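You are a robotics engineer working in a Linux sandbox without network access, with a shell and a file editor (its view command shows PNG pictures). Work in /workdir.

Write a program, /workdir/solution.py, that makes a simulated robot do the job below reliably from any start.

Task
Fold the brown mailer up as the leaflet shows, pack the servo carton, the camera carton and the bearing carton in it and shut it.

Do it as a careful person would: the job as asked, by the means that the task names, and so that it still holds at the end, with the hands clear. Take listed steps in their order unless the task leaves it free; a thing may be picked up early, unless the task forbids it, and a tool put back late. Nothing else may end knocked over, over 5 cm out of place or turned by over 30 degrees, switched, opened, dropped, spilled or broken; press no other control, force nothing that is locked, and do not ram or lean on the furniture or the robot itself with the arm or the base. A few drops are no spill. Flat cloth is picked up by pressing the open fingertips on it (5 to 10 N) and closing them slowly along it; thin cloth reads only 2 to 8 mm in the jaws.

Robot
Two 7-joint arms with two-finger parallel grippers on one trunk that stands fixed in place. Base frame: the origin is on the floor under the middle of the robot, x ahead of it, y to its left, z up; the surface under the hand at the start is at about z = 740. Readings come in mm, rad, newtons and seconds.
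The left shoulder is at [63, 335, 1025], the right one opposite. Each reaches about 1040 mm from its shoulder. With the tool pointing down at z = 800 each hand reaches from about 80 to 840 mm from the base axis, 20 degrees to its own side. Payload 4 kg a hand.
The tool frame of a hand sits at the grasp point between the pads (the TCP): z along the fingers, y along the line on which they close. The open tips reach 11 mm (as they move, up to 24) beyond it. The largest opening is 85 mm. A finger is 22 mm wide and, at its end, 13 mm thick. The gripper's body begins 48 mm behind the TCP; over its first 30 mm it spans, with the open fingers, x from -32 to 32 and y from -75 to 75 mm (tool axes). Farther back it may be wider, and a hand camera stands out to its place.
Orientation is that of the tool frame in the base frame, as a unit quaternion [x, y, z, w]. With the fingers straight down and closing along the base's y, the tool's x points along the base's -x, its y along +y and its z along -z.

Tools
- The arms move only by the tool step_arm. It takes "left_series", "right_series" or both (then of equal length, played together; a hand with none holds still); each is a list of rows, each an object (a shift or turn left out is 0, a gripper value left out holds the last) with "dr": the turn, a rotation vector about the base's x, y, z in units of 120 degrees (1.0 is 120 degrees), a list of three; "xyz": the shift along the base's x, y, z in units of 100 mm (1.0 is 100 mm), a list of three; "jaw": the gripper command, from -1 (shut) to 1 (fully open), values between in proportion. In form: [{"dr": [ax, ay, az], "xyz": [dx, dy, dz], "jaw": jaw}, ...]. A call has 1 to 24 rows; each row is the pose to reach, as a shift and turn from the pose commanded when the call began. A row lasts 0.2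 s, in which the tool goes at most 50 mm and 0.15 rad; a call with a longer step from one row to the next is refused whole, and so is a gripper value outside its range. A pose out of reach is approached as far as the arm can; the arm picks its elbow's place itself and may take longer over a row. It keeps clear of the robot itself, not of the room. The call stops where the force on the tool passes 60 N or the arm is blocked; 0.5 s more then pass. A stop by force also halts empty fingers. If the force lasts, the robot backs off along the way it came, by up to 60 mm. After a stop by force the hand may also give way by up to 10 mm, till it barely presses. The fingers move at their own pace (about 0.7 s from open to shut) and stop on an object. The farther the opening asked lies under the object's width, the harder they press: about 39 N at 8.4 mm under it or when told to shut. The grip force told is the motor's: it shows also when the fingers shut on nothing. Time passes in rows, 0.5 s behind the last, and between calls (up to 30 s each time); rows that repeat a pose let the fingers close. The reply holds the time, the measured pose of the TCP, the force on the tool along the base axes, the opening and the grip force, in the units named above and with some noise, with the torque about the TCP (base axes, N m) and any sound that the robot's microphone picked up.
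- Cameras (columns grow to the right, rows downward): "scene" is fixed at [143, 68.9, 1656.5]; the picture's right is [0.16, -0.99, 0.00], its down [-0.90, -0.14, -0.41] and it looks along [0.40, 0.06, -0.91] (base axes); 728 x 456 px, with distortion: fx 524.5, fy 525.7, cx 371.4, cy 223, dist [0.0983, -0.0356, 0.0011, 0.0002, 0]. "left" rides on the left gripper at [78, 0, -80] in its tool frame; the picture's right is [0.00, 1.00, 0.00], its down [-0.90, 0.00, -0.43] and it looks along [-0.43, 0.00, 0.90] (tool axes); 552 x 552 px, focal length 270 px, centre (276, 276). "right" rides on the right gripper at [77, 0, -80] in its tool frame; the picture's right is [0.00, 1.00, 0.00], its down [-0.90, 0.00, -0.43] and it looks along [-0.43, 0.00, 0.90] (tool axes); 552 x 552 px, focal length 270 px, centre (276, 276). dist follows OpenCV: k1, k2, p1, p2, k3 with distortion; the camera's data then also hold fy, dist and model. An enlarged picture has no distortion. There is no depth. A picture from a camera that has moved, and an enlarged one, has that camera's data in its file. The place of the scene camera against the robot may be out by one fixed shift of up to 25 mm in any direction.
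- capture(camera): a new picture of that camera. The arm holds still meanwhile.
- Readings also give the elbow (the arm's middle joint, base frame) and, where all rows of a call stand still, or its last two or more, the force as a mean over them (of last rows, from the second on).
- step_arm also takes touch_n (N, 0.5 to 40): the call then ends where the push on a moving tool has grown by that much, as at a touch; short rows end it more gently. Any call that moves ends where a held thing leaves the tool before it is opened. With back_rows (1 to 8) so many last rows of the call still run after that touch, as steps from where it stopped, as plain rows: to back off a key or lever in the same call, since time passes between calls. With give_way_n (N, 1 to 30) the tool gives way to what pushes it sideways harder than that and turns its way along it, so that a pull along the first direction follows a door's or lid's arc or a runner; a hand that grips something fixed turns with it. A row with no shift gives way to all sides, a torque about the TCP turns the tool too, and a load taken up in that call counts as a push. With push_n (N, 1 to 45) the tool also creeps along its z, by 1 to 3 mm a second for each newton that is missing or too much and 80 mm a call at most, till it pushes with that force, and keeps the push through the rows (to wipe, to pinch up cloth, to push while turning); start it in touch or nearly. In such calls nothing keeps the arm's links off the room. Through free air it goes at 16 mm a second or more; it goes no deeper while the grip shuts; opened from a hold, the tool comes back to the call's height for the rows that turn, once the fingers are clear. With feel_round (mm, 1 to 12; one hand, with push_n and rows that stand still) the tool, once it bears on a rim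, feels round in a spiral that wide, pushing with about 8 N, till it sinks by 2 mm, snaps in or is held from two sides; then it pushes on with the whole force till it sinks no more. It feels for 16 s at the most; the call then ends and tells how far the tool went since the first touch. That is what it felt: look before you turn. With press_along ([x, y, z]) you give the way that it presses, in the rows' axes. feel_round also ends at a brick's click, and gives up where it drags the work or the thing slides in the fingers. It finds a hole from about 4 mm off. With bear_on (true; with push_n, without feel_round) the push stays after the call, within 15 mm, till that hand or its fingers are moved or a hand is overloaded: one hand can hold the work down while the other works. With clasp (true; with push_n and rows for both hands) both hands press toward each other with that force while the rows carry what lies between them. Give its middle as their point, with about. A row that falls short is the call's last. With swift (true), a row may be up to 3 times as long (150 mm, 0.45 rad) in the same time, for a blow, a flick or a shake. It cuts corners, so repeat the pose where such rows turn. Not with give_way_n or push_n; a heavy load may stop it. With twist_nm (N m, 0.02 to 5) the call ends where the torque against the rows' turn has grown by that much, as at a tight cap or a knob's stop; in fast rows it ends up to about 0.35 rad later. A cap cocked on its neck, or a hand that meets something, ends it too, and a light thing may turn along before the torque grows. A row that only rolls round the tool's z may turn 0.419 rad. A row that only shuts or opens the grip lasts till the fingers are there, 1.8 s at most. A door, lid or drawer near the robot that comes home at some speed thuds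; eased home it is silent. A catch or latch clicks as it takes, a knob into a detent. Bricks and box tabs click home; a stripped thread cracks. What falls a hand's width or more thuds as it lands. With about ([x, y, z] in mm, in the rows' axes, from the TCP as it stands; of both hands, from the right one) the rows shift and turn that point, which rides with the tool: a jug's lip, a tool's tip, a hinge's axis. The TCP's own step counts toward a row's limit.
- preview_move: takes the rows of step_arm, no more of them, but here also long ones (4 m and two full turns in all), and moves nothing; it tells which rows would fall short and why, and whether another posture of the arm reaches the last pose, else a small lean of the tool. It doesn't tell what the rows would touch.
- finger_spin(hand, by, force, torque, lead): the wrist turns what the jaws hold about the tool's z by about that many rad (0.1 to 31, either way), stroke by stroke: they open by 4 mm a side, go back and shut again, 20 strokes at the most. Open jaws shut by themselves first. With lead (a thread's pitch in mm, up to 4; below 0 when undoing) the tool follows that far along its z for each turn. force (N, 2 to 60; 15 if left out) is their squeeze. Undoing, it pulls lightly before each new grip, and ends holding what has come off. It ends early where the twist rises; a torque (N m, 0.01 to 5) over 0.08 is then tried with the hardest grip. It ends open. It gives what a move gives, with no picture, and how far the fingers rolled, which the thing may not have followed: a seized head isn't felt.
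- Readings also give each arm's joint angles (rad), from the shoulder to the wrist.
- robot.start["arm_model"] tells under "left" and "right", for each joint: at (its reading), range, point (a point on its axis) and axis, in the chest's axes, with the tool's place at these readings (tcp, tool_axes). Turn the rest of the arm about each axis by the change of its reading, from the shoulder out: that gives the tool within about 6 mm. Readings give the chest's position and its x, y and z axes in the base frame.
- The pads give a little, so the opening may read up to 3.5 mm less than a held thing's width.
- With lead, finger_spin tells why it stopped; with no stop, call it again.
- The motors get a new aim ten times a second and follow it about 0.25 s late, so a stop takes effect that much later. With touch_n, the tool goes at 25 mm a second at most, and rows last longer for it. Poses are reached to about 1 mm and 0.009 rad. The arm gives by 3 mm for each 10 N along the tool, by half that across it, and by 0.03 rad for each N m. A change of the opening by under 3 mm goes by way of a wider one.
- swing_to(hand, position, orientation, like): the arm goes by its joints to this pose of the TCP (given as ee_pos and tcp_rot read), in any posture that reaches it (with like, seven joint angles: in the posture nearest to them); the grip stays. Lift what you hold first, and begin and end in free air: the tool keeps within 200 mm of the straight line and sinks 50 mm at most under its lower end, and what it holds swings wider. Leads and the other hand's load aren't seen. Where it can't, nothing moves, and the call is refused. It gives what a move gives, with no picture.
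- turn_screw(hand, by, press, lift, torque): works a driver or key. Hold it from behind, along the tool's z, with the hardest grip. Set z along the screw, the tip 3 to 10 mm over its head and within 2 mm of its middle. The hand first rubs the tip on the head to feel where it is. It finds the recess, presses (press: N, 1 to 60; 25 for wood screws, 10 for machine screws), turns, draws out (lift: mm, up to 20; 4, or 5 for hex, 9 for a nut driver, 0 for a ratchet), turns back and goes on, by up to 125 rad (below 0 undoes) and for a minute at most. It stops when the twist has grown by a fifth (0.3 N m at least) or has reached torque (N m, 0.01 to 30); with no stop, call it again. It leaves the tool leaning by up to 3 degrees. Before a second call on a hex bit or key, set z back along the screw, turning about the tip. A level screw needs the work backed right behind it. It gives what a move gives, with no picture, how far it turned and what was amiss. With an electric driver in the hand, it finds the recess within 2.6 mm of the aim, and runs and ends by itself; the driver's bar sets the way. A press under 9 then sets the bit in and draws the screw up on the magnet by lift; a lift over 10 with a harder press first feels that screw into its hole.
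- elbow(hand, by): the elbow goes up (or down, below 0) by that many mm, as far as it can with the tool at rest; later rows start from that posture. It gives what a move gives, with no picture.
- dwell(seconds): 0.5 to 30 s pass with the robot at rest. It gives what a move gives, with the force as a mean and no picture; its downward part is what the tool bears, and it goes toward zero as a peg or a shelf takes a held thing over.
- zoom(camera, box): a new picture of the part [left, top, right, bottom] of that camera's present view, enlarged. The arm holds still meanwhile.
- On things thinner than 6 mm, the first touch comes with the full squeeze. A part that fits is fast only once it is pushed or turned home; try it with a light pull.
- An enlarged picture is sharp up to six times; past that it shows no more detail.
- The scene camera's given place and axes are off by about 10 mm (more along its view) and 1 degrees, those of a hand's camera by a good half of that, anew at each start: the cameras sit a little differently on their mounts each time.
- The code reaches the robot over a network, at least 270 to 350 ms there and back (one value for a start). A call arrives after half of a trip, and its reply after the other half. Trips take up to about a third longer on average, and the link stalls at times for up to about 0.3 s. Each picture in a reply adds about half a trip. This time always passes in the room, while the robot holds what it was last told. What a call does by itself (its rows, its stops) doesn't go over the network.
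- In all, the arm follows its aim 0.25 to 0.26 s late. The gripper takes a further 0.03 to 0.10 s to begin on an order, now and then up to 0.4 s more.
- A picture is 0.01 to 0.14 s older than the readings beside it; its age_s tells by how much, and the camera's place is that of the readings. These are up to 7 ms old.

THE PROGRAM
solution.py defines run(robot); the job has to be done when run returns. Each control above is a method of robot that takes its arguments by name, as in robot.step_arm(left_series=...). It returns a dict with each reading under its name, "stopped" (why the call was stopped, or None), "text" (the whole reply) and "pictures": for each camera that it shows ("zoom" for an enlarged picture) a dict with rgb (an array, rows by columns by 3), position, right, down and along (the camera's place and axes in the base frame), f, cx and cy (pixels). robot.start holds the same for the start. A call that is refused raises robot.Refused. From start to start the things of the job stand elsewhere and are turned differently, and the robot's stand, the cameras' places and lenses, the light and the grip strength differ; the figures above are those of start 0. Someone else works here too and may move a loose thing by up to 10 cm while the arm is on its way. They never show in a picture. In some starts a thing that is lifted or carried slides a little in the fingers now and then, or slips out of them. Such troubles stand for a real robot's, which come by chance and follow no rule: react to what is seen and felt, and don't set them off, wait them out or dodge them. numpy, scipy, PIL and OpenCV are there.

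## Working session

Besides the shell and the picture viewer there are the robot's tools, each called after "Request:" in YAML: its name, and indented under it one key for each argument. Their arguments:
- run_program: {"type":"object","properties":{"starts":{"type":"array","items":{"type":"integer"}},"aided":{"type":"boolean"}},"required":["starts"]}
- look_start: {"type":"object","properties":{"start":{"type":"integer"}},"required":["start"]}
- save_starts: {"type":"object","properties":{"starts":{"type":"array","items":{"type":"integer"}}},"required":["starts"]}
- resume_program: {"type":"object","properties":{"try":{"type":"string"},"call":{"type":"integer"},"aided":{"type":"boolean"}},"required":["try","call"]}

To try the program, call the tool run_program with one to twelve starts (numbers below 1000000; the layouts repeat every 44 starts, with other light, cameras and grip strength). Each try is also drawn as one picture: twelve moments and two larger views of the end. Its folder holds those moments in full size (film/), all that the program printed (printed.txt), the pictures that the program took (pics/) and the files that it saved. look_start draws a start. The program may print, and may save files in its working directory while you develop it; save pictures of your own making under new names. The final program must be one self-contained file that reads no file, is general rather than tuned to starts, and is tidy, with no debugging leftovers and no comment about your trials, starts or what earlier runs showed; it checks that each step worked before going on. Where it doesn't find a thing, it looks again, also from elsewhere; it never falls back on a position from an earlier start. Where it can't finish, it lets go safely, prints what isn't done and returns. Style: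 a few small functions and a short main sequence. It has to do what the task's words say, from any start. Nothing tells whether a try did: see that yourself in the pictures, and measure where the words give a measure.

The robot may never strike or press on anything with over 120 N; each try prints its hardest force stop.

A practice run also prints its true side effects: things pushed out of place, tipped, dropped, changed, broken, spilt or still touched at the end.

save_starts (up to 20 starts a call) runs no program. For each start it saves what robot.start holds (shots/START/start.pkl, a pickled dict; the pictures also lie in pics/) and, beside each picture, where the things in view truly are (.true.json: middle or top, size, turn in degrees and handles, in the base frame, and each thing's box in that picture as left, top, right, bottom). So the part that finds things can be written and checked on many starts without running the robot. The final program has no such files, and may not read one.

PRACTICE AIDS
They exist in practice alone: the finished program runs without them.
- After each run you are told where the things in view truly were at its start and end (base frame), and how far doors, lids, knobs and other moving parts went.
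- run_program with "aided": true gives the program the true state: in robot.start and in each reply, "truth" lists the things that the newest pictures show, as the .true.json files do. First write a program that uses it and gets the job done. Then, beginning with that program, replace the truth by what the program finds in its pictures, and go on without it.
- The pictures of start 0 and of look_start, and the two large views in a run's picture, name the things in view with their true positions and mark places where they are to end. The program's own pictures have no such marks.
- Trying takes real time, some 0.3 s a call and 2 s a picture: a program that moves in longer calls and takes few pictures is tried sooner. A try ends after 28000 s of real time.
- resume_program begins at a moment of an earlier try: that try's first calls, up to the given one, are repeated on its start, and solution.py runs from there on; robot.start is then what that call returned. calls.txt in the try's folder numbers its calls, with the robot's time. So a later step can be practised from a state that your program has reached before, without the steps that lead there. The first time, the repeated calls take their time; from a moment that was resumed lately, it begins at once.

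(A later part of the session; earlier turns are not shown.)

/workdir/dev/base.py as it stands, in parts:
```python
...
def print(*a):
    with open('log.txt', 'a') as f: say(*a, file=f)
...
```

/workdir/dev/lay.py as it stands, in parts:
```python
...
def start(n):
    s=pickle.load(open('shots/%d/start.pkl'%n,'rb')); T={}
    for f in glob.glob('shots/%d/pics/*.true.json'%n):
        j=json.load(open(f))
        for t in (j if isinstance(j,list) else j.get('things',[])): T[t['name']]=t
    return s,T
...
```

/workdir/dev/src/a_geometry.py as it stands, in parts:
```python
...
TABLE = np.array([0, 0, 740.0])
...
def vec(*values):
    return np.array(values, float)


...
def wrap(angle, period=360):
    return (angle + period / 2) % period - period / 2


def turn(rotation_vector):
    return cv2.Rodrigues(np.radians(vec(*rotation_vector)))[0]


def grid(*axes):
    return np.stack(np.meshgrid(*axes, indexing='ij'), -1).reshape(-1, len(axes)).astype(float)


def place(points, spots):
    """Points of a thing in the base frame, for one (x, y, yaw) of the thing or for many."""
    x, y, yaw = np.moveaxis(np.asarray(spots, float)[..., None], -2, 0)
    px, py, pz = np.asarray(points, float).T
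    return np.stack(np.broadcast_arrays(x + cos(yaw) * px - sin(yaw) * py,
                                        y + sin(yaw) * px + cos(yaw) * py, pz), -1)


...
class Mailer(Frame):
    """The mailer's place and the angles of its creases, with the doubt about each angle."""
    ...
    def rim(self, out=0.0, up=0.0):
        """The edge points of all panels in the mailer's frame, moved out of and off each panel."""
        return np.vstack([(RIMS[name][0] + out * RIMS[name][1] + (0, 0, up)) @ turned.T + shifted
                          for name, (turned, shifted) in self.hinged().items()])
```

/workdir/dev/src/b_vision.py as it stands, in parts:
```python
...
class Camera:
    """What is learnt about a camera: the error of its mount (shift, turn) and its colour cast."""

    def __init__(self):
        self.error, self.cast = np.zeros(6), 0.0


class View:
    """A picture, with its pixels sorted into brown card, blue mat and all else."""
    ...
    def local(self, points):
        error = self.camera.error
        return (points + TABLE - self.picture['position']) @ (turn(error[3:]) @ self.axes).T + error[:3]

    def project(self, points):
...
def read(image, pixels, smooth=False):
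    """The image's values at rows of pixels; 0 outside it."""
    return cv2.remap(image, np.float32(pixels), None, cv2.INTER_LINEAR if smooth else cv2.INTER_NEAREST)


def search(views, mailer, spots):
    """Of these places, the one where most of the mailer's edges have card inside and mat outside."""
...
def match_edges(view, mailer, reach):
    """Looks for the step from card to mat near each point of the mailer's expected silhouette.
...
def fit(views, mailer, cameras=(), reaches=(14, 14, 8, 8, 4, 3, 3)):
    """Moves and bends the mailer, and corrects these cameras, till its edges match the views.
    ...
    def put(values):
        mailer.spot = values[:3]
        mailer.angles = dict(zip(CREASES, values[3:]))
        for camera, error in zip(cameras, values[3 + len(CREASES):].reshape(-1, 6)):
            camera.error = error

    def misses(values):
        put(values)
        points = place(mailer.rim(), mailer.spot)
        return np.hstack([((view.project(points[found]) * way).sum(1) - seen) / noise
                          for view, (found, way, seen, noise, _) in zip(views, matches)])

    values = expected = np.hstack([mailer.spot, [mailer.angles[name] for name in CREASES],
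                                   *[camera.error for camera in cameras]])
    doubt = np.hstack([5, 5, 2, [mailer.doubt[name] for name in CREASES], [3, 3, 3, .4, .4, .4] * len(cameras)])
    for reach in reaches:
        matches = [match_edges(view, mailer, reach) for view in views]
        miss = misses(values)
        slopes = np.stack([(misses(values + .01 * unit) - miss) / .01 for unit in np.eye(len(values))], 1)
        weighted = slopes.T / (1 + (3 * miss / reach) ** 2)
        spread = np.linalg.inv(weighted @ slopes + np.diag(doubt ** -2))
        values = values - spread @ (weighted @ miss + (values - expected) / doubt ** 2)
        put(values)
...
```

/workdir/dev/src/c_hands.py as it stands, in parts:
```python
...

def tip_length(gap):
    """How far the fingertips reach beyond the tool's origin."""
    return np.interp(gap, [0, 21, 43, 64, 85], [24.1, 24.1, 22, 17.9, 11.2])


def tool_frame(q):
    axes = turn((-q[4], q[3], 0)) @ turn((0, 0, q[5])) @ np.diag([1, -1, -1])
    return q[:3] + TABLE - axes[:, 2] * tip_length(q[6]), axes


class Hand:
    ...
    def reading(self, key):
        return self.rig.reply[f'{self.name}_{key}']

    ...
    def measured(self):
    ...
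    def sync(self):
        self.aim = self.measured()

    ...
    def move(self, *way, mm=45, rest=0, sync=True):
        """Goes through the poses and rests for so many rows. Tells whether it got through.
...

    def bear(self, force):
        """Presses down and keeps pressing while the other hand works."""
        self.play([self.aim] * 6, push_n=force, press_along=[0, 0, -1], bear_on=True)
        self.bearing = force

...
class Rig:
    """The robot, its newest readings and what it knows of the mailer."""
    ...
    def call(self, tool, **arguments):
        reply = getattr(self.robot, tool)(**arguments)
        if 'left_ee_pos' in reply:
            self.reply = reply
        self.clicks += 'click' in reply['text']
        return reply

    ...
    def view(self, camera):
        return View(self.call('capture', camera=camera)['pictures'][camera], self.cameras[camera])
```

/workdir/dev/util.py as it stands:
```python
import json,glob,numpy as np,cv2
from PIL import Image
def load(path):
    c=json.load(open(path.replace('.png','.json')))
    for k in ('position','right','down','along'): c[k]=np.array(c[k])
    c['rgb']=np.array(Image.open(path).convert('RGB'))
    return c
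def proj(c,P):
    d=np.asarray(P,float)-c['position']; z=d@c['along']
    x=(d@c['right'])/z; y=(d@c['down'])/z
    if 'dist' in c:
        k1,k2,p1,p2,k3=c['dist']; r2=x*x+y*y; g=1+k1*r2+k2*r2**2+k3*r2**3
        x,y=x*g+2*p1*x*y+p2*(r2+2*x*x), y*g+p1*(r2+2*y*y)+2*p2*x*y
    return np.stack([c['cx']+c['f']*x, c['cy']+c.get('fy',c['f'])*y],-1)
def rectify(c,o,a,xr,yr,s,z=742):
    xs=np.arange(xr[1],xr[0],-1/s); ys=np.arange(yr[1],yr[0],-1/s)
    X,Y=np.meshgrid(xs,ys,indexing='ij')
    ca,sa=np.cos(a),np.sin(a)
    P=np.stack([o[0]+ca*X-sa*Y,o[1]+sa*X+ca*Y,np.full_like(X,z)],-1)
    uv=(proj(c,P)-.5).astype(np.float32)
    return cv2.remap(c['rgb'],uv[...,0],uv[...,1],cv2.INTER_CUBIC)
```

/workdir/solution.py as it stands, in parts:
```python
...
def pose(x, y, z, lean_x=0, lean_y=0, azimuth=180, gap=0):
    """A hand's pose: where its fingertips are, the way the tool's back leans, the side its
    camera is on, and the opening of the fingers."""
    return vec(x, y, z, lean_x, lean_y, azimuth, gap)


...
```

```bash
cd /workdir; python3 - <<'E'
import sys; sys.path.insert(0,'dev')
from lay import *
np.set_printoptions(precision=2,suppress=True,linewidth=200)
for n in (21,0,4,6,11,23,37,1,2,3,5,7):
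    s,T=start(n); print(n,np.array(s['left_joint angles']),np.round(s['left_ee_pos']),np.array(s['right_joint angles']),np.round(s['right_ee_pos']))
m=s['arm_model']['left']; print(m.keys() if isinstance(m,dict) else type(m)); print([j['range'] for j in (m['joints'] if 'joints' in m else m)])
L=np.array([start(n)[0]['left_joint angles'] for n in range(44)]); R=np.array([start(n)[0]['right_joint angles'] for n in range(44)])
print(L.min(0),L.max(0)); print(R.min(0),R.max(0)); print(L[:,6]); print(R[:,6])
print(m)
E
```

```text
21 [-0.2   0.55 -0.87  1.36  0.42  1.42  2.48] [ 511.  184. 1032.] [-0.46  0.54 -1.07  1.53  0.48  1.36  2.49] [ 487. -241. 1016.]
0 [ 0.57  0.46  0.88  1.59 -0.36  1.26 -2.77] [507. 337. 994.] [-0.03  0.34 -0.69  1.46  0.21  1.42  2.48] [ 436. -145. 1067.]
4 [ 0.2   0.62  0.76  1.35 -0.43  1.33 -2.57] [566. 447. 978.] [ 0.29  0.39 -0.41  1.3   0.15  1.48  2.46] [ 452.  -87. 1079.]
6 [-0.41  0.4  -0.87  1.44  0.31  1.44  2.68] [ 480.  254. 1066.] [-0.02  0.35 -0.71  1.41  0.22  1.47  2.47] [ 438. -139. 1082.]
11 [-0.01  0.39 -0.72  1.49  0.26  1.36  2.42] [ 441.  130. 1043.] [-0.47  0.45 -0.67  1.6   0.3   1.2   2.88] [ 499. -335.  983.]
23 [-0.1   0.24 -0.61  1.56  0.14  1.39  2.62] [ 420.  187. 1069.] [-0.4   0.76 -1.04  1.35  0.65  1.39  2.52] [ 568. -265.  972.]
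37 [-0.17  0.35 -0.5   1.51  0.17  1.33  2.79] [ 483.  248. 1037.] [ 0.08  0.58 -0.57  1.32  0.31  1.32  2.49] [ 528. -128.  993.]
1 [ 0.28  0.63 -0.49  0.95  0.28  1.61  2.46] [ 539.   68. 1072.] [-0.68  0.68 -1.14  1.5   0.62  1.36  2.64] [ 523. -347.  985.]
2 [ 2.44 -0.78  1.43  1.48  0.78  1.74  2.23] [ 476.  262. 1077.] [ 0.13  0.38 -0.56  1.44  0.21  1.38  2.44] [ 446. -112. 1048.]
3 [-0.05  0.36 -0.73  1.51  0.24  1.36  2.45] [ 437.  143. 1046.] [-0.69  0.66 -1.44  1.57  0.66  1.49  2.36] [ 468. -276. 1029.]
5 [ 0.63  0.51  1.16  1.43 -0.46  1.5  -2.63] [ 511.  363. 1055.] [ 0.37  0.41 -0.34  1.29  0.13  1.46  2.45] [ 454.  -70. 1067.]
7 [-0.65  0.55 -1.06  1.56  0.49  1.32  2.67] [ 496.  321. 1004.] [-0.15  0.55 -0.8   1.37  0.39  1.39  2.49] [ 514. -176. 1022.]
dict_keys(['at', 'range', 'point', 'axis', 'slides', 'tcp', 'tool_axes'])Traceback (most recent call last):
  File "<stdin>", line 6, in <module>
TypeError: string indices must be integers, not 'str'
```

```bash
cd /workdir; python3 - <<'E'
import sys; sys.path.insert(0,'dev')
from lay import *
np.set_printoptions(precision=2,suppress=True,linewidth=200)
s=start(21)[0]; m=s['arm_model']['left']; print(m['range']); print(np.array(m['point']).round()); print(np.array(m['axis']).round(2).tolist())
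L=np.array([start(n)[0]['left_joint angles'] for n in range(44)]); R=np.array([start(n)[0]['right_joint angles'] for n in range(44)])
print(L.min(0),L.max(0)); print(R.min(0),R.max(0)); print(L[:,6]); print(L[:,0]); print(R[:,6])
E
```

```text
[[-3.05433, 3.05433], [-2.19911, 2.19911], [-3.05433, 3.05433], [0.03491, 2.53073], [-3.05433, 3.05433], [-2.04204, 2.04204], [-3.05433, 3.05433]]
[[  60.  330. -128.]
 [  59.  335.    0.]
 [ 165.  363.  179.]
 [ 270.  380.  361.]
 [ 429.  248.  333.]
 [ 512.  184.  317.]
 [ 511.  184.  149.]]
[[0.0, 0.0, -1.0], [-0.2, 0.98, 0.0], [0.51, 0.1, 0.85], [0.51, 0.76, -0.4], [0.78, -0.61, -0.15], [0.61, 0.79, 0.0], [0.0, -0.0, -1.0]]
[-0.73 -0.78 -1.34  0.95 -0.58  1.2  -2.81] [2.44 0.7  1.43 1.64 0.78 1.74 2.79]
[-0.69  0.28 -1.44  1.27 -0.37  1.2  -2.66] [0.78 0.76 1.1  1.66 0.7  1.54 2.88]
[-2.77  2.46  2.23  2.45 -2.57 -2.63  2.68  2.67 -2.65 -2.77  2.24  2.42  2.67  2.51 -2.48  2.33  2.45 -2.45  2.64  2.47 -2.81  2.48  2.75  2.62 -2.75  2.79  2.76  2.76  2.62  2.62  2.66  2.57 -2.59
  2.41  2.62  2.61  2.77  2.79  2.52  2.71  2.62  2.53  2.6  -2.72]
[ 0.57  0.28  2.44 -0.05  0.2   0.63 -0.41 -0.65  0.64  0.47  2.42 -0.01 -0.31 -0.05  0.12 -0.46 -0.17  0.31 -0.21  0.11  0.52 -0.2  -0.3  -0.1   0.37 -0.02 -0.24 -0.25 -0.21 -0.28 -0.51 -0.03  0.59
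 -0.62 -0.22 -0.23 -0.04 -0.17 -0.23 -0.07  0.07 -0.5  -0.73  0.34]
[ 2.48  2.64  2.44  2.36  2.46  2.45  2.47  2.49  2.47  2.49  2.43  2.88  2.52  2.52  2.35  2.48  2.44  2.36  2.5   2.51  2.57  2.49  2.48  2.52  2.46  2.46  2.48  2.45  2.52  2.47  2.44 -2.66  2.44
  2.5   2.49  2.32  2.41  2.49  2.37  2.49  2.61  2.55  2.47  2.46]
```

```bash
cd /workdir; cat > dev/v1.py <<'E'
import sys,time,pickle,glob,os
sys.path.insert(0,'dev'); from lay import start
exec(''.join(open(f).read() for f in sorted(glob.glob('dev/src/[ab]_*.py'))))
from PIL import Image
np.set_printoptions(precision=2,suppress=True,linewidth=200)
def draw(v,m,reach=4):
    im=np.array(v.picture['rgb']).copy(); k=v.kind
    im[k==0]=im[k==0]//3
    f,way,seen,noise,n=match_edges(v,m,reach); px=v.project(place(m.rim(),m.spot))
    for p in px[::1]:
        if abs(p).max()<2000: cv2.circle(im,(int(round(p[0])),int(round(p[1]))),0,(255,255,255),-1)
    for p in px[f]: cv2.circle(im,(int(round(p[0])),int(round(p[1]))),1,(0,255,0),-1)
    return im
if __name__=='__main__':
  ims=[]
  for d in sorted(glob.glob('runs/051*')):
    n=int(d.split('start')[1]); T=start(n)[1]['brown mailer']
    cams={k:Camera() for k in ('left','right','scene')}; t=time.time()
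    views=[View(p,cams[k]) for k,p in pickle.load(open(d+'/survey.pkl','rb'))]
    m=Mailer(0,0,0); m.spot=search(views[:6:2],m,grid(np.arange(240,640,12),np.arange(-60,380,12),np.arange(-180,180,6))); c=m.spot.copy(); t1=time.time()
    q=fit(views,m,list(cams.values()))
    print(n,'true',T['centre'][:2],wrap(T['yaw']+90),'coarse',c,'fit',m.spot,np.array(q),'%.1f %.1f s'%(t1-t,time.time()-t1))
    print('   ',*[c.error for c in cams.values()])
    print('    single',*[(lambda mm:(fit([v],mm),mm.spot-m.spot)[1].round(1))(Mailer(*m.spot+(3,-3,1))) for v in views])
    if n in (6,23): ims+= [cv2.resize(draw(v,m),(400,400),interpolation=cv2.INTER_AREA) for v in (views[0],views[2],views[3],views[5])]
  Image.fromarray(np.vstack([np.hstack(ims[:4]),np.hstack(ims[4:])])).save('dev/s.png')
E
python3 dev/v1.py
```

```text
0 true [421.0, 215.0] 16.0 coarse [408. 216.  18.] fit [422.95 215.46  15.93] [0.97 0.15] 8.5 0.7 s
    [-1.15 -8.45 -2.27 -0.06  0.14 -0.03] [-9.71 -1.48 -3.41  0.1  -0.75 -0.12] [ 2.01  2.44 -3.64 -0.42  0.15 -0.19]
    single [ 0.2 -0.2  0. ] [-0.2 -0.1  0. ] [ 0.1 -0.1  0. ] [ 0.1  0.4 -0. ] [-0.1  0.  -0. ] [ 0.1  0.2 -0. ] [-0.1 -0.1  0.1]
11 true [430.0, 94.0] -177.0 coarse [ 432.   96. -180.] fit [ 431.55   93.37 -177.49] [0.79 0.12] 6.1 0.9 s
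    [-1.3  -0.   -4.46 -0.22 -0.25  0.35] [-1.86 -4.38 -1.63  0.16  0.47 -0.25] [  3.38   7.18 -21.06  -0.98   0.06  -0.18]
    single [ 0.2 -0.6  0. ] [-0.2 -1.1 -0.1] [-0.1 -0.5 -0. ] [0.1 0.6 0. ] [-0.1  0.6  0.1] [-0.1  0.6  0. ] [-0.1 -0.1 -0. ]
23 true [438.0, 60.0] 5.0 coarse [432.  60.   6.] fit [436.56  61.63   4.57] [1.06 0.12] 7.3 0.8 s
    [ 0.65  2.57  4.98 -0.2   0.18  0.57] [ 0.51 -3.01 -3.87  0.28  0.16 -0.09] [ -1.76 -10.12  14.77  -0.26  -0.17   0.11]
    single [-0.3  1.  -0.1] [-0.3  0.8 -0.1] [ 0.2  0.7 -0.1] [-0.2 -1.1  0.1] [-0.  -0.5  0.1] [ 0.3 -1.2  0.1] [ 0.1 -0.2 -0. ]
37 true [304.0, 188.0] -16.0 coarse [300. 192. -18.] fit [304.7  187.64 -16.24] [0.95 0.12] 6.9 1.0 s
    [-1.7   0.49 -8.86  0.63  0.51  0.16] [  1.24  -0.07 -14.06  -0.24  -0.59  -0.18] [-4.96 -2.33  7.02 -0.09 -1.13 -0.56]
    single [ 0.2 -0.4 -0. ] [-0.  -0.1 -0.1] [-0.2 -0.4  0. ] [0.5 0.6 0.1] [0.1 0.4 0. ] [-0.2  0.4  0. ] [0.  0.1 0. ]
4 true [341.0, 227.0] -30.0 coarse [336. 228. -30.] fit [340.94 225.23 -30.12] [1.08 0.17] 6.9 0.8 s
    [ -1.94  -1.49 -11.89   0.13   0.11   0.34] [-0.03 -4.81 16.01 -0.12 -0.53  0.55] [-5.03 -0.96 -5.39  0.11 -1.14  1.35]
    single [ 0.2 -0.3  0. ] [-0.2 -0.2  0. ] [-0.1 -0.2 -0. ] [0.3 0.2 0. ] [-0.   0.7  0. ] [-0.2 -0.2  0.1] [ 0.1  0.1 -0. ]
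6 true [476.0, 219.0] -1.0 coarse [468. 216.   0.] fit [474.14 217.95  -1.07] [1.01 0.1 ] 7.1 1.2 s
    [ 1.23  1.73 -1.44 -0.   -0.01  0.61] [ 3.1   8.88  1.1   0.11 -0.07  0.47] [-0.96 -7.88  0.48 -0.15  0.54  0.21]
    single [-0.  -0.3 -0. ] [-0.   0.3 -0. ] [ 0.1 -0.2  0. ] [0.1 0.1 0. ] [-0.  0. -0.] [-0. -0.  0.] [-0.  0. -0.]
```

View /workdir/dev/s.png

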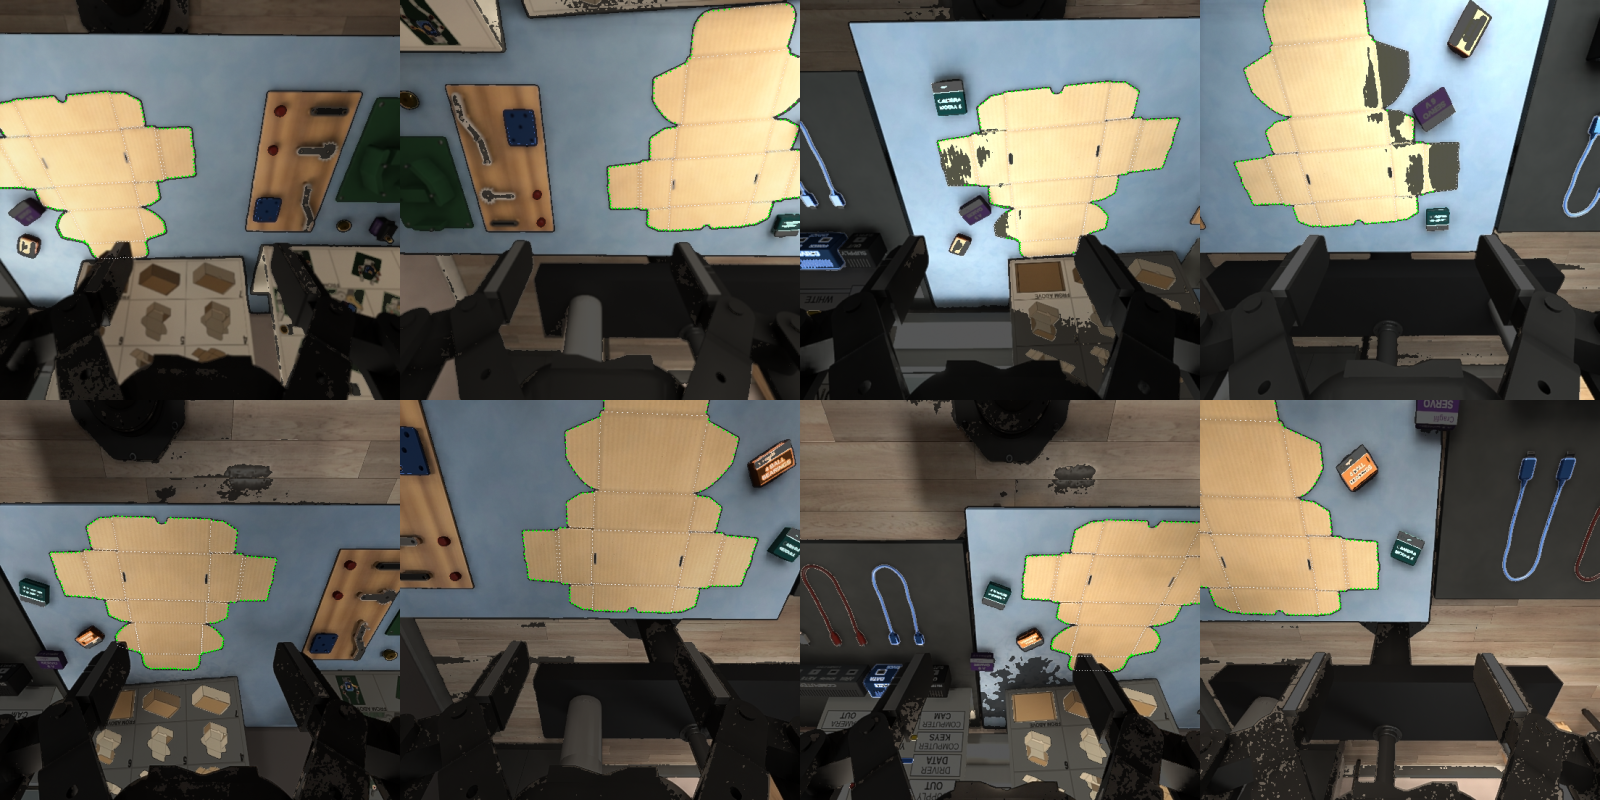

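```bash
cd /workdir; sed -i 's/\[3, 3, 3, .4, .4, .4\]/[4, 4, 8, .5, .5, .5]/' dev/src/b_vision.py; cat > dev/v2.py <<'E'
from v1 import *
for d in sorted(glob.glob('runs/051*')):
    n=int(d.split('start')[1]); T=start(n)[1]['brown mailer']; tr=vec(*T['centre'][:2],wrap(T['yaw']+90)); print(n,end=' ')
    for nm in ('left','right'):
        cam=Camera(); views=[View(p,cam) for k,p in pickle.load(open(d+'/survey.pkl','rb')) if k==nm]
        m=Mailer(*tr); q=fit(views,m,[cam],(20,14,14,8,8,4,3,3,3))
        r=[]
        for v in views:
            f,way,seen,noise,_=match_edges(v,m,3); e=(v.project(place(m.rim(),m.spot)[f])*way).sum(1)-seen; r+=[np.median(e),1.48*np.median(abs(e-np.median(e)))]
        print(nm,(m.spot-tr).round(1),'%.2f'%q[1],np.array(r),end=' | ')
    print()
E
python3 dev/v2.py
```

```text
0 left [2.  0.1 0. ] 1.07 [-0.03  0.12  0.01  0.19 -0.02  0.11] | right [0.1 0.5 0.3] 1.26 [ 0.03  0.11 -0.06  0.17 -0.02  0.16] | 
11 left [ 2.2 -1.6 -0.3] 1.30 [-0.03  0.23  0.04  0.17  0.03  0.15] | right [ 0.6 -0.1 -0.1] 1.02 [-0.03  0.15  0.01  0.13 -0.01  0.14] | 
23 left [-1.7  2.8 -0.6] 1.25 [ 0.01  0.18 -0.01  0.11 -0.01  0.17] | right [-0.9  0.5 -0.6] 0.59 [-0.03  0.13  0.04  0.15 -0.04  0.15] | 
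37 left [ 0.8 -1.  -0.2] 0.97 [ 0.01  0.14 -0.01  0.11 -0.02  0.12] | right [ 1.3  0.7 -0.3] 1.26 [0.02 0.14 0.02 0.15 0.03 0.16] | 
4 left [-0.1 -2.1 -0.2] 1.31 [-0.01  0.13 -0.02  0.14 -0.04  0.1 ] | right [ 5.1  0.7 -1.2] 1.43 [-0.04  0.24  0.06  0.24 -0.05  0.2 ] | 
6 left [-2.9 -1.5 -0.9] 0.55 [ 0.07  0.12 -0.04  0.17 -0.04  0.15] | right [-1.2 -1.1 -0.2] 1.24 [ 0.05  0.11 -0.03  0.13 -0.02  0.15] | 
```

```bash
cd /workdir; python3 - <<'E'
s=open('dev/src/c_hands.py').read()
s=s.replace('''    def bear(self, force):''','''    def swing(self, q):
        """Goes to a pose in free air with the elbow out, however the arm was wound before."""
        position, axes = tool_frame(q)
        self.rig.call('swing_to', hand=self.name, position=list(position), like=ELBOW_OUT,
                      orientation=list(Rotation.from_matrix(axes).as_quat()))
        self.sync()

    def bear(self, force):''')
s=s.replace('''def tip_length(gap):''','''ELBOW_OUT = [-.45, .5, -1.0, 1.5, .45, 1.4, 2.5]


def tip_length(gap):''')
open('dev/src/c_hands.py','w').write(s)
E
cat > dev/t_survey.py <<'E'
import pickle
def run(robot):
    rig=Rig(robot); pics=[]
    home=lambda h: pose(360,130+h.side*290,280,0,0,180,85)
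    for h in (rig.left,rig.right): h.swing(home(h)); print(np.round(h.reading('joint angles'),2))
    for h in (rig.left,rig.right):
        s=h.side
        for q in (home(h),pose(400,130,280,0,0,180,85),pose(400,130,130,0,0,180,85),pose(420,130+s*150,140,0,s*25,180,85),pose(400,130-s*60,200,0,0,-90*s,85),pose(520,130+s*150,220,0,0,0,85),pose(500,130-s*30,150,0,0,0,85),pose(400,130,280,0,0,180,85)):
            h.move(q,rest=1); pics.append((h.name,rig.view(h.name).picture)); print((h.measured()-q).round(1).tolist()[:6] if abs(wrap(h.measured()-q)).max()>4 else '',end='')
        pics.append((h.name,rig.view(h.name).picture))
        h.move(home(h))
    pickle.dump(pics,open('survey.pkl','wb'))
E
cat dev/src/[abc]_*.py dev/t_survey.py > solution.py
cat > dev/v2.py <<'E'
from v1 import *
for d in sorted(glob.glob('runs/052*')):
    n=int(d.split('start')[1]); T=start(n)[1]['brown mailer']; tr=vec(*T['centre'][:2],wrap(T['yaw']+90))
    for nm in ('left','right'):
        cam=Camera(); views=[View(p,cam) for k,p in pickle.load(open(d+'/survey.pkl','rb')) if k==nm]
        m=Mailer(*tr); q=fit(views,m,[cam],(24,20,14,14,8,8,4,3,3,3))
        print(n,nm,(m.spot-tr).round(2),'%.2f'%q[1],cam.error)
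        print('    single',*[(lambda mm:(fit([v],mm),mm.spot-m.spot)[1].round(1))(Mailer(*m.spot)) for v in views])
E
```

```text
(no output)
```

Request:
run_program:
  starts: [4,23]
  aided: true

```text
start 4: the program ran to its end; ended at 80 s after 38 calls; force stops 0; side effects: none; picture: runs/052_start4/film.png
truly, at the start (base frame, mm): brown mailer middle [341.0, 227.0, 741.0], turned -120.0 degrees; servo carton middle [385.0, -72.0, 750.0], turned 44.0 degrees; brown mailer inside top [344.0, 225.0, 742.0], turned -120.0 degrees; camera carton middle [481.0, -74.0, 748.0], turned 68.0 degrees; bearing carton middle [609.0, -19.0, 748.0], turned -126.0 degrees; gear cover middle [488.0, 528.0, 756.0], turned -90.0 degrees; brown mailer left inner wall middle [433.0, 385.0, 741.0], turned to -0.0 degrees (shut 90.0, open 0.0); right claw finger middle [482.0, 612.0, 764.0], turned -90.0 degrees; brown mailer left wall top middle [417.0, 357.0, 741.0], turned to -0.0 degrees (shut 90.0, open 0.0); leaflet middle [747.0, 261.0, 873.0], turned -94.0 degrees; parts board middle [410.0, 570.0, 747.0], turned -90.0 degrees; brown mailer left back ear middle [464.0, 279.0, 741.0], turned to 0.0 degrees (shut 90.0, open 0.0); brown mailer left outer wall middle [400.0, 329.0, 741.0], turned to -0.0 degrees (shut 90.0, open 0.0); pin cap middle [360.0, 518.0, 752.0], turned 90.0 degrees; brown mailer left lid wing middle [531.0, 231.0, 741.0], turned to 0.0 degrees (shut 90.0, open 0.0); gear arm middle [360.0, 595.0, 757.0], turned -90.0 degrees
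truly, at the end (base frame, mm): brown mailer middle [341.0, 227.0, 741.0], turned -120.0 degrees; servo carton middle [385.0, -72.0, 750.0], turned 44.0 degrees; brown mailer inside top [344.0, 225.0, 742.0], turned -120.0 degrees; camera carton middle [481.0, -74.0, 748.0], turned 68.0 degrees; bearing carton middle [609.0, -19.0, 748.0], turned -126.0 degrees; pin cap middle [360.0, 518.0, 752.0], turned 90.0 degrees; brown mailer left front ear middle [326.0, 360.0, 741.0], turned to -0.0 degrees (shut 90.0, open 0.0); brown mailer left inner wall middle [433.0, 385.0, 741.0], turned to -0.0 degrees (shut 90.0, open 0.0); brown mailer left wall top middle [417.0, 357.0, 741.0], turned to -0.0 degrees (shut 90.0, open 0.0); pin cap middle [295.0, 518.0, 752.0], turned 90.0 degrees; brown mailer left outer wall middle [400.0, 329.0, 741.0], turned to -0.0 degrees (shut 90.0, open 0.0); gear cover middle [488.0, 528.0, 756.0], turned -90.0 degrees; blue lead middle [371.0, -315.0, 742.0]; gear arm middle [360.0, 595.0, 757.0], turned -90.0 degrees; parts board middle [410.0, 570.0, 747.0], turned -90.0 degrees; claw link middle [295.0, 595.0, 757.0], turned -90.0 degrees
truly, parts that move: brown mailer left inner wall turns from 90 (shut) to 0 (open) degrees: -0 at the start, -0 to -0 on the way, -0 at the end; brown mailer left wall top turns from 90 (shut) to 0 (open) degrees: -0 at the start, -0 to -0 on the way, -0 at the end; brown mailer left back ear turns from 90 (shut) to 0 (open) degrees: 0 at the start, 0 to 0 on the way, 0 at the end; brown mailer left outer wall turns from 90 (shut) to 0 (open) degrees: -0 at the start, -0 to -0 on the way, -0 at the end; brown mailer left lid wing turns from 90 (shut) to 0 (open) degrees: 0 at the start, 0 to 0 on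 the way, 0 at the end; brown mailer left front ear turns from 90 (shut) to 0 (open) degrees: -0 at the start, -0 to -0 on the way, -0 at the end; brown mailer right back ear turns from 90 (shut) to 0 (open) degrees: 0 at the start, 0 to 0 on the way, 0 at the end; brown mailer back wall turns from 90 (shut) to 0 (open) degrees: -0 at the start, -0 to -0 on the way, -0 at the end
[-1.39  0.66 -1.8   1.84  0.64  1.5   2.62]
[-0.4   0.27 -1.14  1.76  0.26  1.27  2.34]

start 23: the program ran to its end; ended at 65 s after 38 calls; force stops 0; side effects: none; picture: runs/052_start23/film.png
truly, at the start (base frame, mm): brown mailer middle [438.0, 60.0, 741.0], turned -85.0 degrees; servo carton middle [554.0, -95.0, 750.0], turned 123.0 degrees; brown mailer inside top [442.0, 61.0, 742.0], turned -85.0 degrees; camera carton middle [341.0, -119.0, 748.0], turned 94.0 degrees; bearing carton middle [658.0, -139.0, 748.0], turned -28.0 degrees; blue plug middle [528.0, -385.0, 745.0], turned -90.0 degrees; blue plug middle [528.0, -445.0, 745.0], turned -90.0 degrees; brown mailer right inner wall middle [453.0, -122.0, 741.0], turned to -0.0 degrees (shut 90.0, open 0.0); blue lead middle [421.0, -415.0, 742.0]; brown mailer right wall top middle [450.0, -90.0, 741.0], turned to -0.0 degrees (shut 90.0, open 0.0); brown mailer right back ear middle [526.0, -39.0, 741.0], turned to 0.0 degrees (shut 90.0, open 0.0); brown mailer left outer wall middle [428.0, 178.0, 741.0], turned to -0.0 degrees (shut 90.0, open 0.0); brown mailer left wall top middle [426.0, 211.0, 741.0], turned to -0.0 degrees (shut 90.0, open 0.0); brown mailer left inner wall middle [423.0, 243.0, 741.0], turned to -0.0 degrees (shut 90.0, open 0.0); brown mailer right outer wall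 middle [447.0, -57.0, 741.0], turned to -0.0 degrees (shut 90.0, open 0.0); brown mailer right lid wing middle [607.0, -26.0, 741.0], turned to 0.0 degrees (shut 90.0, open 0.0)
truly, at the end (base frame, mm): brown mailer middle [438.0, 60.0, 741.0], turned -85.0 degrees; servo carton middle [554.0, -95.0, 750.0], turned 123.0 degrees; brown mailer inside top [442.0, 61.0, 742.0], turned -85.0 degrees; camera carton middle [341.0, -119.0, 748.0], turned 94.0 degrees; bearing carton middle [658.0, -139.0, 748.0], turned -28.0 degrees; pin cap middle [345.0, 418.0, 752.0], turned 90.0 degrees; pin cap middle [410.0, 418.0, 752.0], turned 90.0 degrees; claw link middle [345.0, 495.0, 757.0], turned -90.0 degrees; gear arm middle [410.0, 495.0, 757.0], turned -90.0 degrees; brown mailer right inner wall middle [453.0, -122.0, 741.0], turned to -0.0 degrees (shut 90.0, open 0.0); brown mailer right front ear middle [367.0, -52.0, 741.0], turned to -0.0 degrees (shut 90.0, open 0.0); parts board middle [460.0, 470.0, 747.0], turned -90.0 degrees; brown mailer right wall top middle [450.0, -90.0, 741.0], turned to -0.0 degrees (shut 90.0, open 0.0); brown mailer right outer wall middle [447.0, -57.0, 741.0], turned to -0.0 degrees (shut 90.0, open 0.0); gear cover middle [538.0, 428.0, 756.0], turned -90.0 degrees; right claw finger middle [532.0, 512.0, 764.0], turned -90.0 degrees
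truly, parts that move: brown mailer right inner wall turns from 90 (shut) to 0 (open) degrees: -0 at the start, -0 to -0 on the way, -0 at the end; brown mailer right wall top turns from 90 (shut) to 0 (open) degrees: -0 at the start, -0 to -0 on the way, -0 at the end; brown mailer right back ear turns from 90 (shut) to 0 (open) degrees: 0 at the start, 0 to 0 on the way, 0 at the end; brown mailer left outer wall turns from 90 (shut) to 0 (open) degrees: -0 at the start, -0 to -0 on the way, -0 at the end; brown mailer left wall top turns from 90 (shut) to 0 (open) degrees: -0 at the start, -0 to -0 on the way, -0 at the end; brown mailer left inner wall turns from 90 (shut) to 0 (open) degrees: -0 at the start, -0 to -0 on the way, -0 at the end; brown mailer right outer wall turns from 90 (shut) to 0 (open) degrees: -0 at the start, -0 to -0 on the way, -0 at the end; brown mailer right lid wing turns from 90 (shut) to 0 (open) degrees: 0 at the start, 0 to 0 on the way, 0 at the end
[-1.4   0.65 -1.79  1.84  0.63  1.49  2.63]
[-0.42  0.27 -1.17  1.77  0.27  1.27  2.33]
```

```bash
cd /workdir; python3 dev/v2.py
```

```text
23 left [-0.71  2.26 -0.31] 0.09 [ 1.24  2.06  3.86 -0.28  0.11  0.77]
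    single [ 0.1 -0.2 -0. ] [-0.1 -0.2 -0. ] [ 0.1  0.  -0. ] [ 0.1 -0.3  0. ] [-0.2 -0.  -0. ] [-0.2  0.2  0. ] [ 0.1 -0.   0. ] [-0.   0.4 -0. ] [-0.   0.3 -0. ]
23 right [-1.26  0.57 -0.34] 0.08 [ 0.48 -2.14 -4.57  0.39  0.18 -0.1 ]
    single [-0. -0. -0.] [ 0.2 -0.  -0. ] [-0.  -0.1  0. ] [ 0.1  0.1 -0. ] [-0.1  0.2 -0. ] [-0.1 -0.1 -0. ] [ 0.1 -0.1  0.1] [-0.1 -0.  -0. ] [-0.1  0.1 -0. ]
4 left [-0.56 -1.91 -0.3 ] 0.08 [ -3.09  -1.65 -11.75   0.1    0.3    0.22]
    single [-0.   0.2 -0. ] [ 0.1 -0.  -0. ] [ 0.   0.1 -0. ] [ 0.1 -0.3  0. ] [-0.1  0.1 -0. ] [-0.   0.2  0.1] [ 0.1 -0.2  0. ] [-0.1 -0.  -0. ] [-0.1 -0.1 -0. ]
4 right [ 0.81 -0.82 -0.22] 0.10 [-0.37 -4.63 16.47 -0.06 -0.46  0.41]
    single [ 0.2 -0.  -0.1] [-0.  0. -0.] [-0.1 -0.2  0. ] [ 0.3  0.4 -0. ] [-0.1  0.2  0. ] [-0.  -0.4 -0. ] [-0.1 -0.   0.1] [ 0. -0. -0.] [ 0.  0. -0.]
```

```bash
cd /workdir; python3 - <<'E'
s=open('dev/src/b_vision.py').read()
s=s.replace('''    """What is learnt about a camera: the error of its mount (shift, turn) and its colour cast."""
''','''    """What is learnt about a camera: the shift and turn of its mount, the shift of its arm's
    readings, and its colour cast."""
    DOUBT = [4, 4, 8, .5, .5, .5, 1.5, 1.5, 1.5]
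''')
s=s.replace("np.zeros(6), 0.0","np.zeros(9), 0.0")
s=s.replace('''        error = self.camera.error
        return (points + TABLE - self.picture['position']) @ (turn(error[3:]) @ self.axes).T + error[:3]''','''        mount, twist, arm = self.camera.error.reshape(3, 3)
        return (points + (TABLE + arm - self.picture['position'])) @ (turn(twist) @ self.axes).T + mount''')
s=s.replace("reshape(-1, 6)","reshape(-1, 9)").replace("[4, 4, 8, .5, .5, .5] * len(cameras)","Camera.DOUBT * len(cameras)")
open('dev/src/b_vision.py','w').write(s)
E
cat > dev/v2.py <<'E'
from v1 import *
for d in sorted(glob.glob('runs/052*')):
    n=int(d.split('start')[1]); T=start(n)[1]['brown mailer']; tr=vec(*T['centre'][:2],wrap(T['yaw']+90))
    P=pickle.load(open(d+'/survey.pkl','rb'))
    for sel in (range(9),(0,2,3,5),(1,3,4,5),(0,3,6)):
        cams={k:Camera() for k in ('left','right')}
        views=[View(p,cams[k]) for i,(k,p) in enumerate(P) if i%9 in sel]
        m=Mailer(*tr); q=fit(views,m,list(cams.values()),(24,20,14,14,8,8,4,3,3,3))
        print(n,(m.spot-tr).round(2),*[c.error for c in cams.values()])
E
python3 dev/v2.py
```

```text
23 [-0.94  1.36 -0.32] [ 1.3   1.72  4.44 -0.29  0.11  0.76  0.23  0.94  0.81] [ 0.46 -2.32 -4.3   0.39  0.18 -0.09 -0.31 -0.82  0.41]
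23 [-1.04  1.35 -0.34] [ 0.85  2.17  4.28 -0.26  0.16  0.73  0.12  0.99  0.43] [ 0.48 -2.36 -4.17  0.39  0.18 -0.1  -0.22 -0.87  0.42]
23 [-1.09  1.34 -0.39] [ 0.86  2.18  3.59 -0.3   0.15  0.69  0.04  0.88 -0.1 ] [ 0.58 -2.31 -4.22  0.39  0.16 -0.15 -0.14 -0.76  0.46]
23 [-0.91  1.28 -0.35] [ 0.98  2.04  3.93 -0.27  0.14  0.73  0.22  0.86  0.14] [ 0.37 -2.32 -4.24  0.38  0.19 -0.13 -0.3  -0.75  0.48]
4 [ 0.15 -1.31 -0.26] [ -2.94  -1.91 -11.22   0.1    0.28   0.25  -0.73  -0.66   0.71] [-0.45 -4.7  16.69 -0.05 -0.44  0.38  0.75  0.54  0.28]
4 [ 0.2  -1.34 -0.26] [ -3.08  -2.11 -11.12   0.08   0.29   0.24  -0.73  -0.49   0.82] [-0.08 -4.88 16.99 -0.07 -0.48  0.38  0.75  0.37  0.6 ]
4 [ 0.26 -1.17 -0.32] [ -2.97  -1.98 -11.36   0.07   0.28   0.19  -0.79  -0.66   0.58] [-0.66 -4.76 16.79 -0.05 -0.41  0.32  0.81  0.55  0.4 ]
4 [ 0.32 -1.25 -0.3 ] [ -2.8   -1.85 -10.95   0.14   0.29   0.22  -0.79  -0.65   1.  ] [-0.41 -4.53 17.28 -0.02 -0.45  0.34  0.82  0.54  0.87]
```

```bash
cd /workdir; cat > dev/v3.py <<'E'
from v1 import *
import matplotlib; matplotlib.use('Agg')
import matplotlib.pyplot as plt
fig,ax=plt.subplots(1,1,figsize=(13,8)); tiles=[]
for n in range(44):
    s,T=start(n)
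    for cam in ('right','scene'):
        v=View(s['pictures'][cam],Camera())
        for name,col,r in (('servo carton','m',12),('camera carton','c',12),('bearing carton','orange',10),('parts board','k',60),('brown mailer','y',40)):
            if name not in T: continue
            c=vec(*T[name]['centre'])-TABLE; P=grid(np.linspace(-r,r,9),np.linspace(-r,r,9),[8 if 'carton' in name else 2])+c
            px=v.project(P)[None]
            if not (px>0).all() or not (px<v.kind.shape[::-1]).all(): continue
            t,g=read(v.tint,px)[0],read(v.greenness,px)[0]; ax.plot(t,g,'.',color=col,ms=1.5)
            if name=='bearing carton' and cam=='right':
                u=v.project(c).astype(int); im=np.pad(v.picture['rgb'],((30,30),(30,30),(0,0)))[u[1]:u[1]+60,u[0]:u[0]+60]; tiles.append(im)
ax.set_xlim(-3,3.5); ax.set_ylim(-1.2,1.5); ax.grid(); fig.savefig('dev/s.png',dpi=90,bbox_inches='tight')
im=Image.open('dev/s.png').convert('RGB'); W=Image.new('RGB',(max(im.width,1200),im.height+130)); W.paste(im,(0,0))
for i,t in enumerate(tiles): W.paste(Image.fromarray(t),((i%20)*60,im.height+(i//20)*60))
W.save('dev/s.png')
E
python3 dev/v3.py
```

```text
Traceback (most recent call last):
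  File "/workdir/dev/v3.py", line 2, in <module>
    import matplotlib; matplotlib.use('Agg')
    ^^^^^^^^^^^^^^^^^
ModuleNotFoundError: No module named 'matplotlib'
```

View /workdir/dev/s.png

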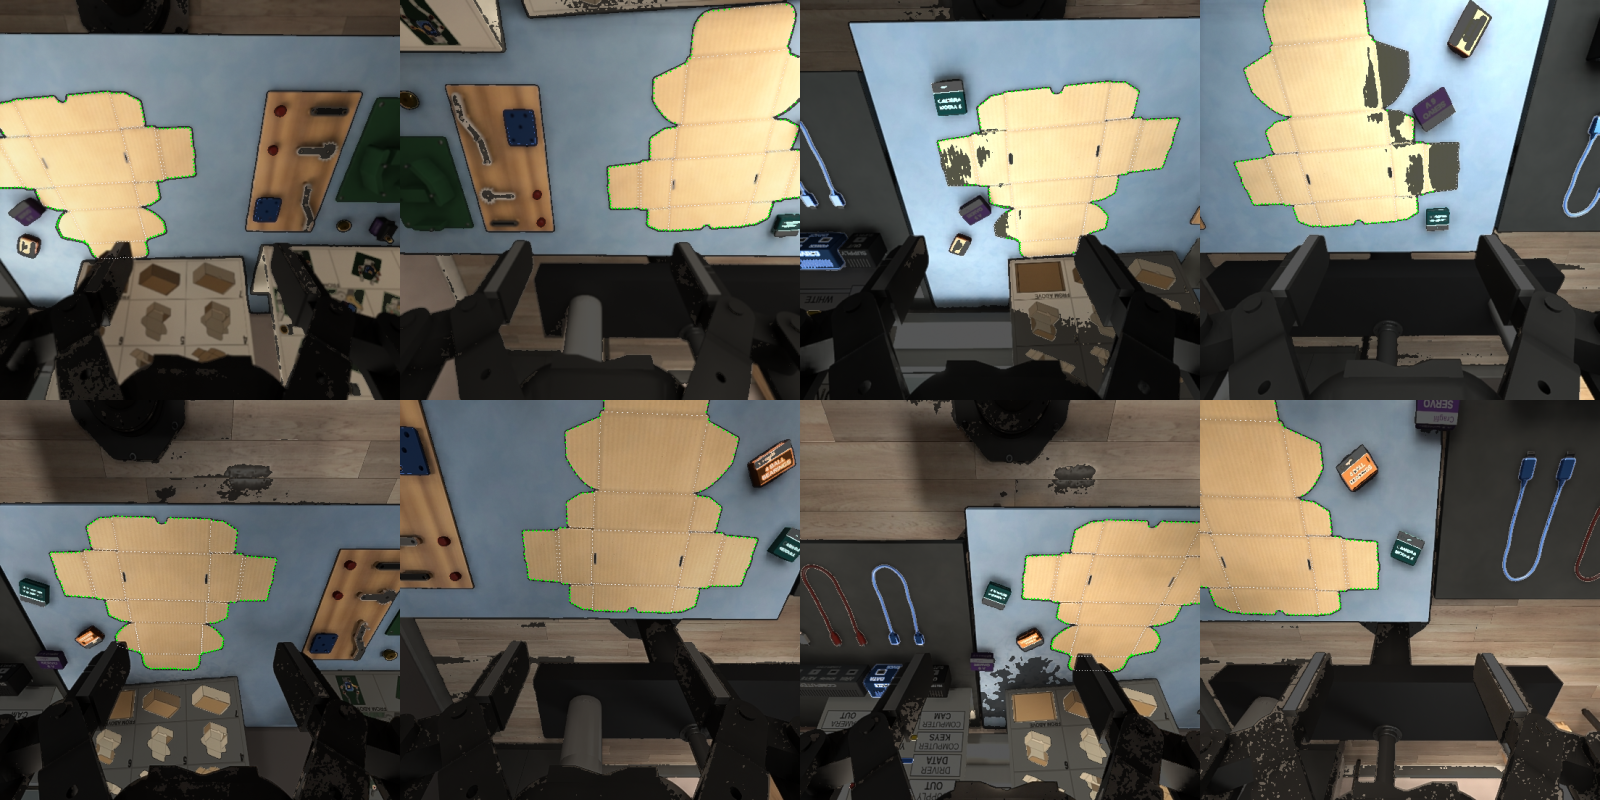

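```bash
cd /workdir; cat > dev/v3.py <<'E'
from v1 import *
S=160; W=np.full((430+150,1100,3),255,np.uint8); tiles=[]
xy=lambda t,g:(int((t+3)*S),int((1.5-g)*S))
for a in np.arange(-3,3.6,.5): cv2.line(W,xy(a,-1.15),xy(a,1.5),(210,210,210)); cv2.putText(W,str(a),xy(a,-1.1),0,.4,(0,0,0))
for a in np.arange(-1,1.5,.25): cv2.line(W,xy(-3,a),xy(3.8,a),(210,210,210)); cv2.putText(W,str(a),xy(-3,a),0,.4,(0,0,0))
for n in range(44):
    s,T=start(n)
    for cam in ('right','left'):
        v=View(s['pictures'][cam],Camera())
        for name,col,r in (('servo carton',(160,0,200),12),('camera carton',(0,160,160),12),('bearing carton',(255,120,0),10),('parts board',(0,0,0),60),('brown mailer',(0,0,255),40)):
            if name not in T: continue
            c=vec(*T[name]['centre'])-TABLE; P=grid(np.linspace(-r,r,9),np.linspace(-r,r,9),[8 if 'carton' in name else 2])+c
            px=v.project(P)[None]
            if not (px>0).all() or not (px<v.kind.shape[::-1]).all(): continue
            for t,g in zip(read(v.tint,px)[0],read(v.greenness,px)[0]): cv2.circle(W,xy(t,g),0,col,-1)
            if name=='bearing carton' and cam=='right':
                u=v.project(c).astype(int); tiles.append(np.pad(v.picture['rgb'],((30,30),(30,30),(0,0)))[u[1]:u[1]+60,u[0]:u[0]+60])
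for i,t in enumerate(tiles[:36]): W[440+(i//18)*60:500+(i//18)*60,(i%18)*60:(i%18)*60+60]=t
Image.fromarray(W).save('dev/s.png')
E
python3 dev/v3.py
```

```text
(no output)
```

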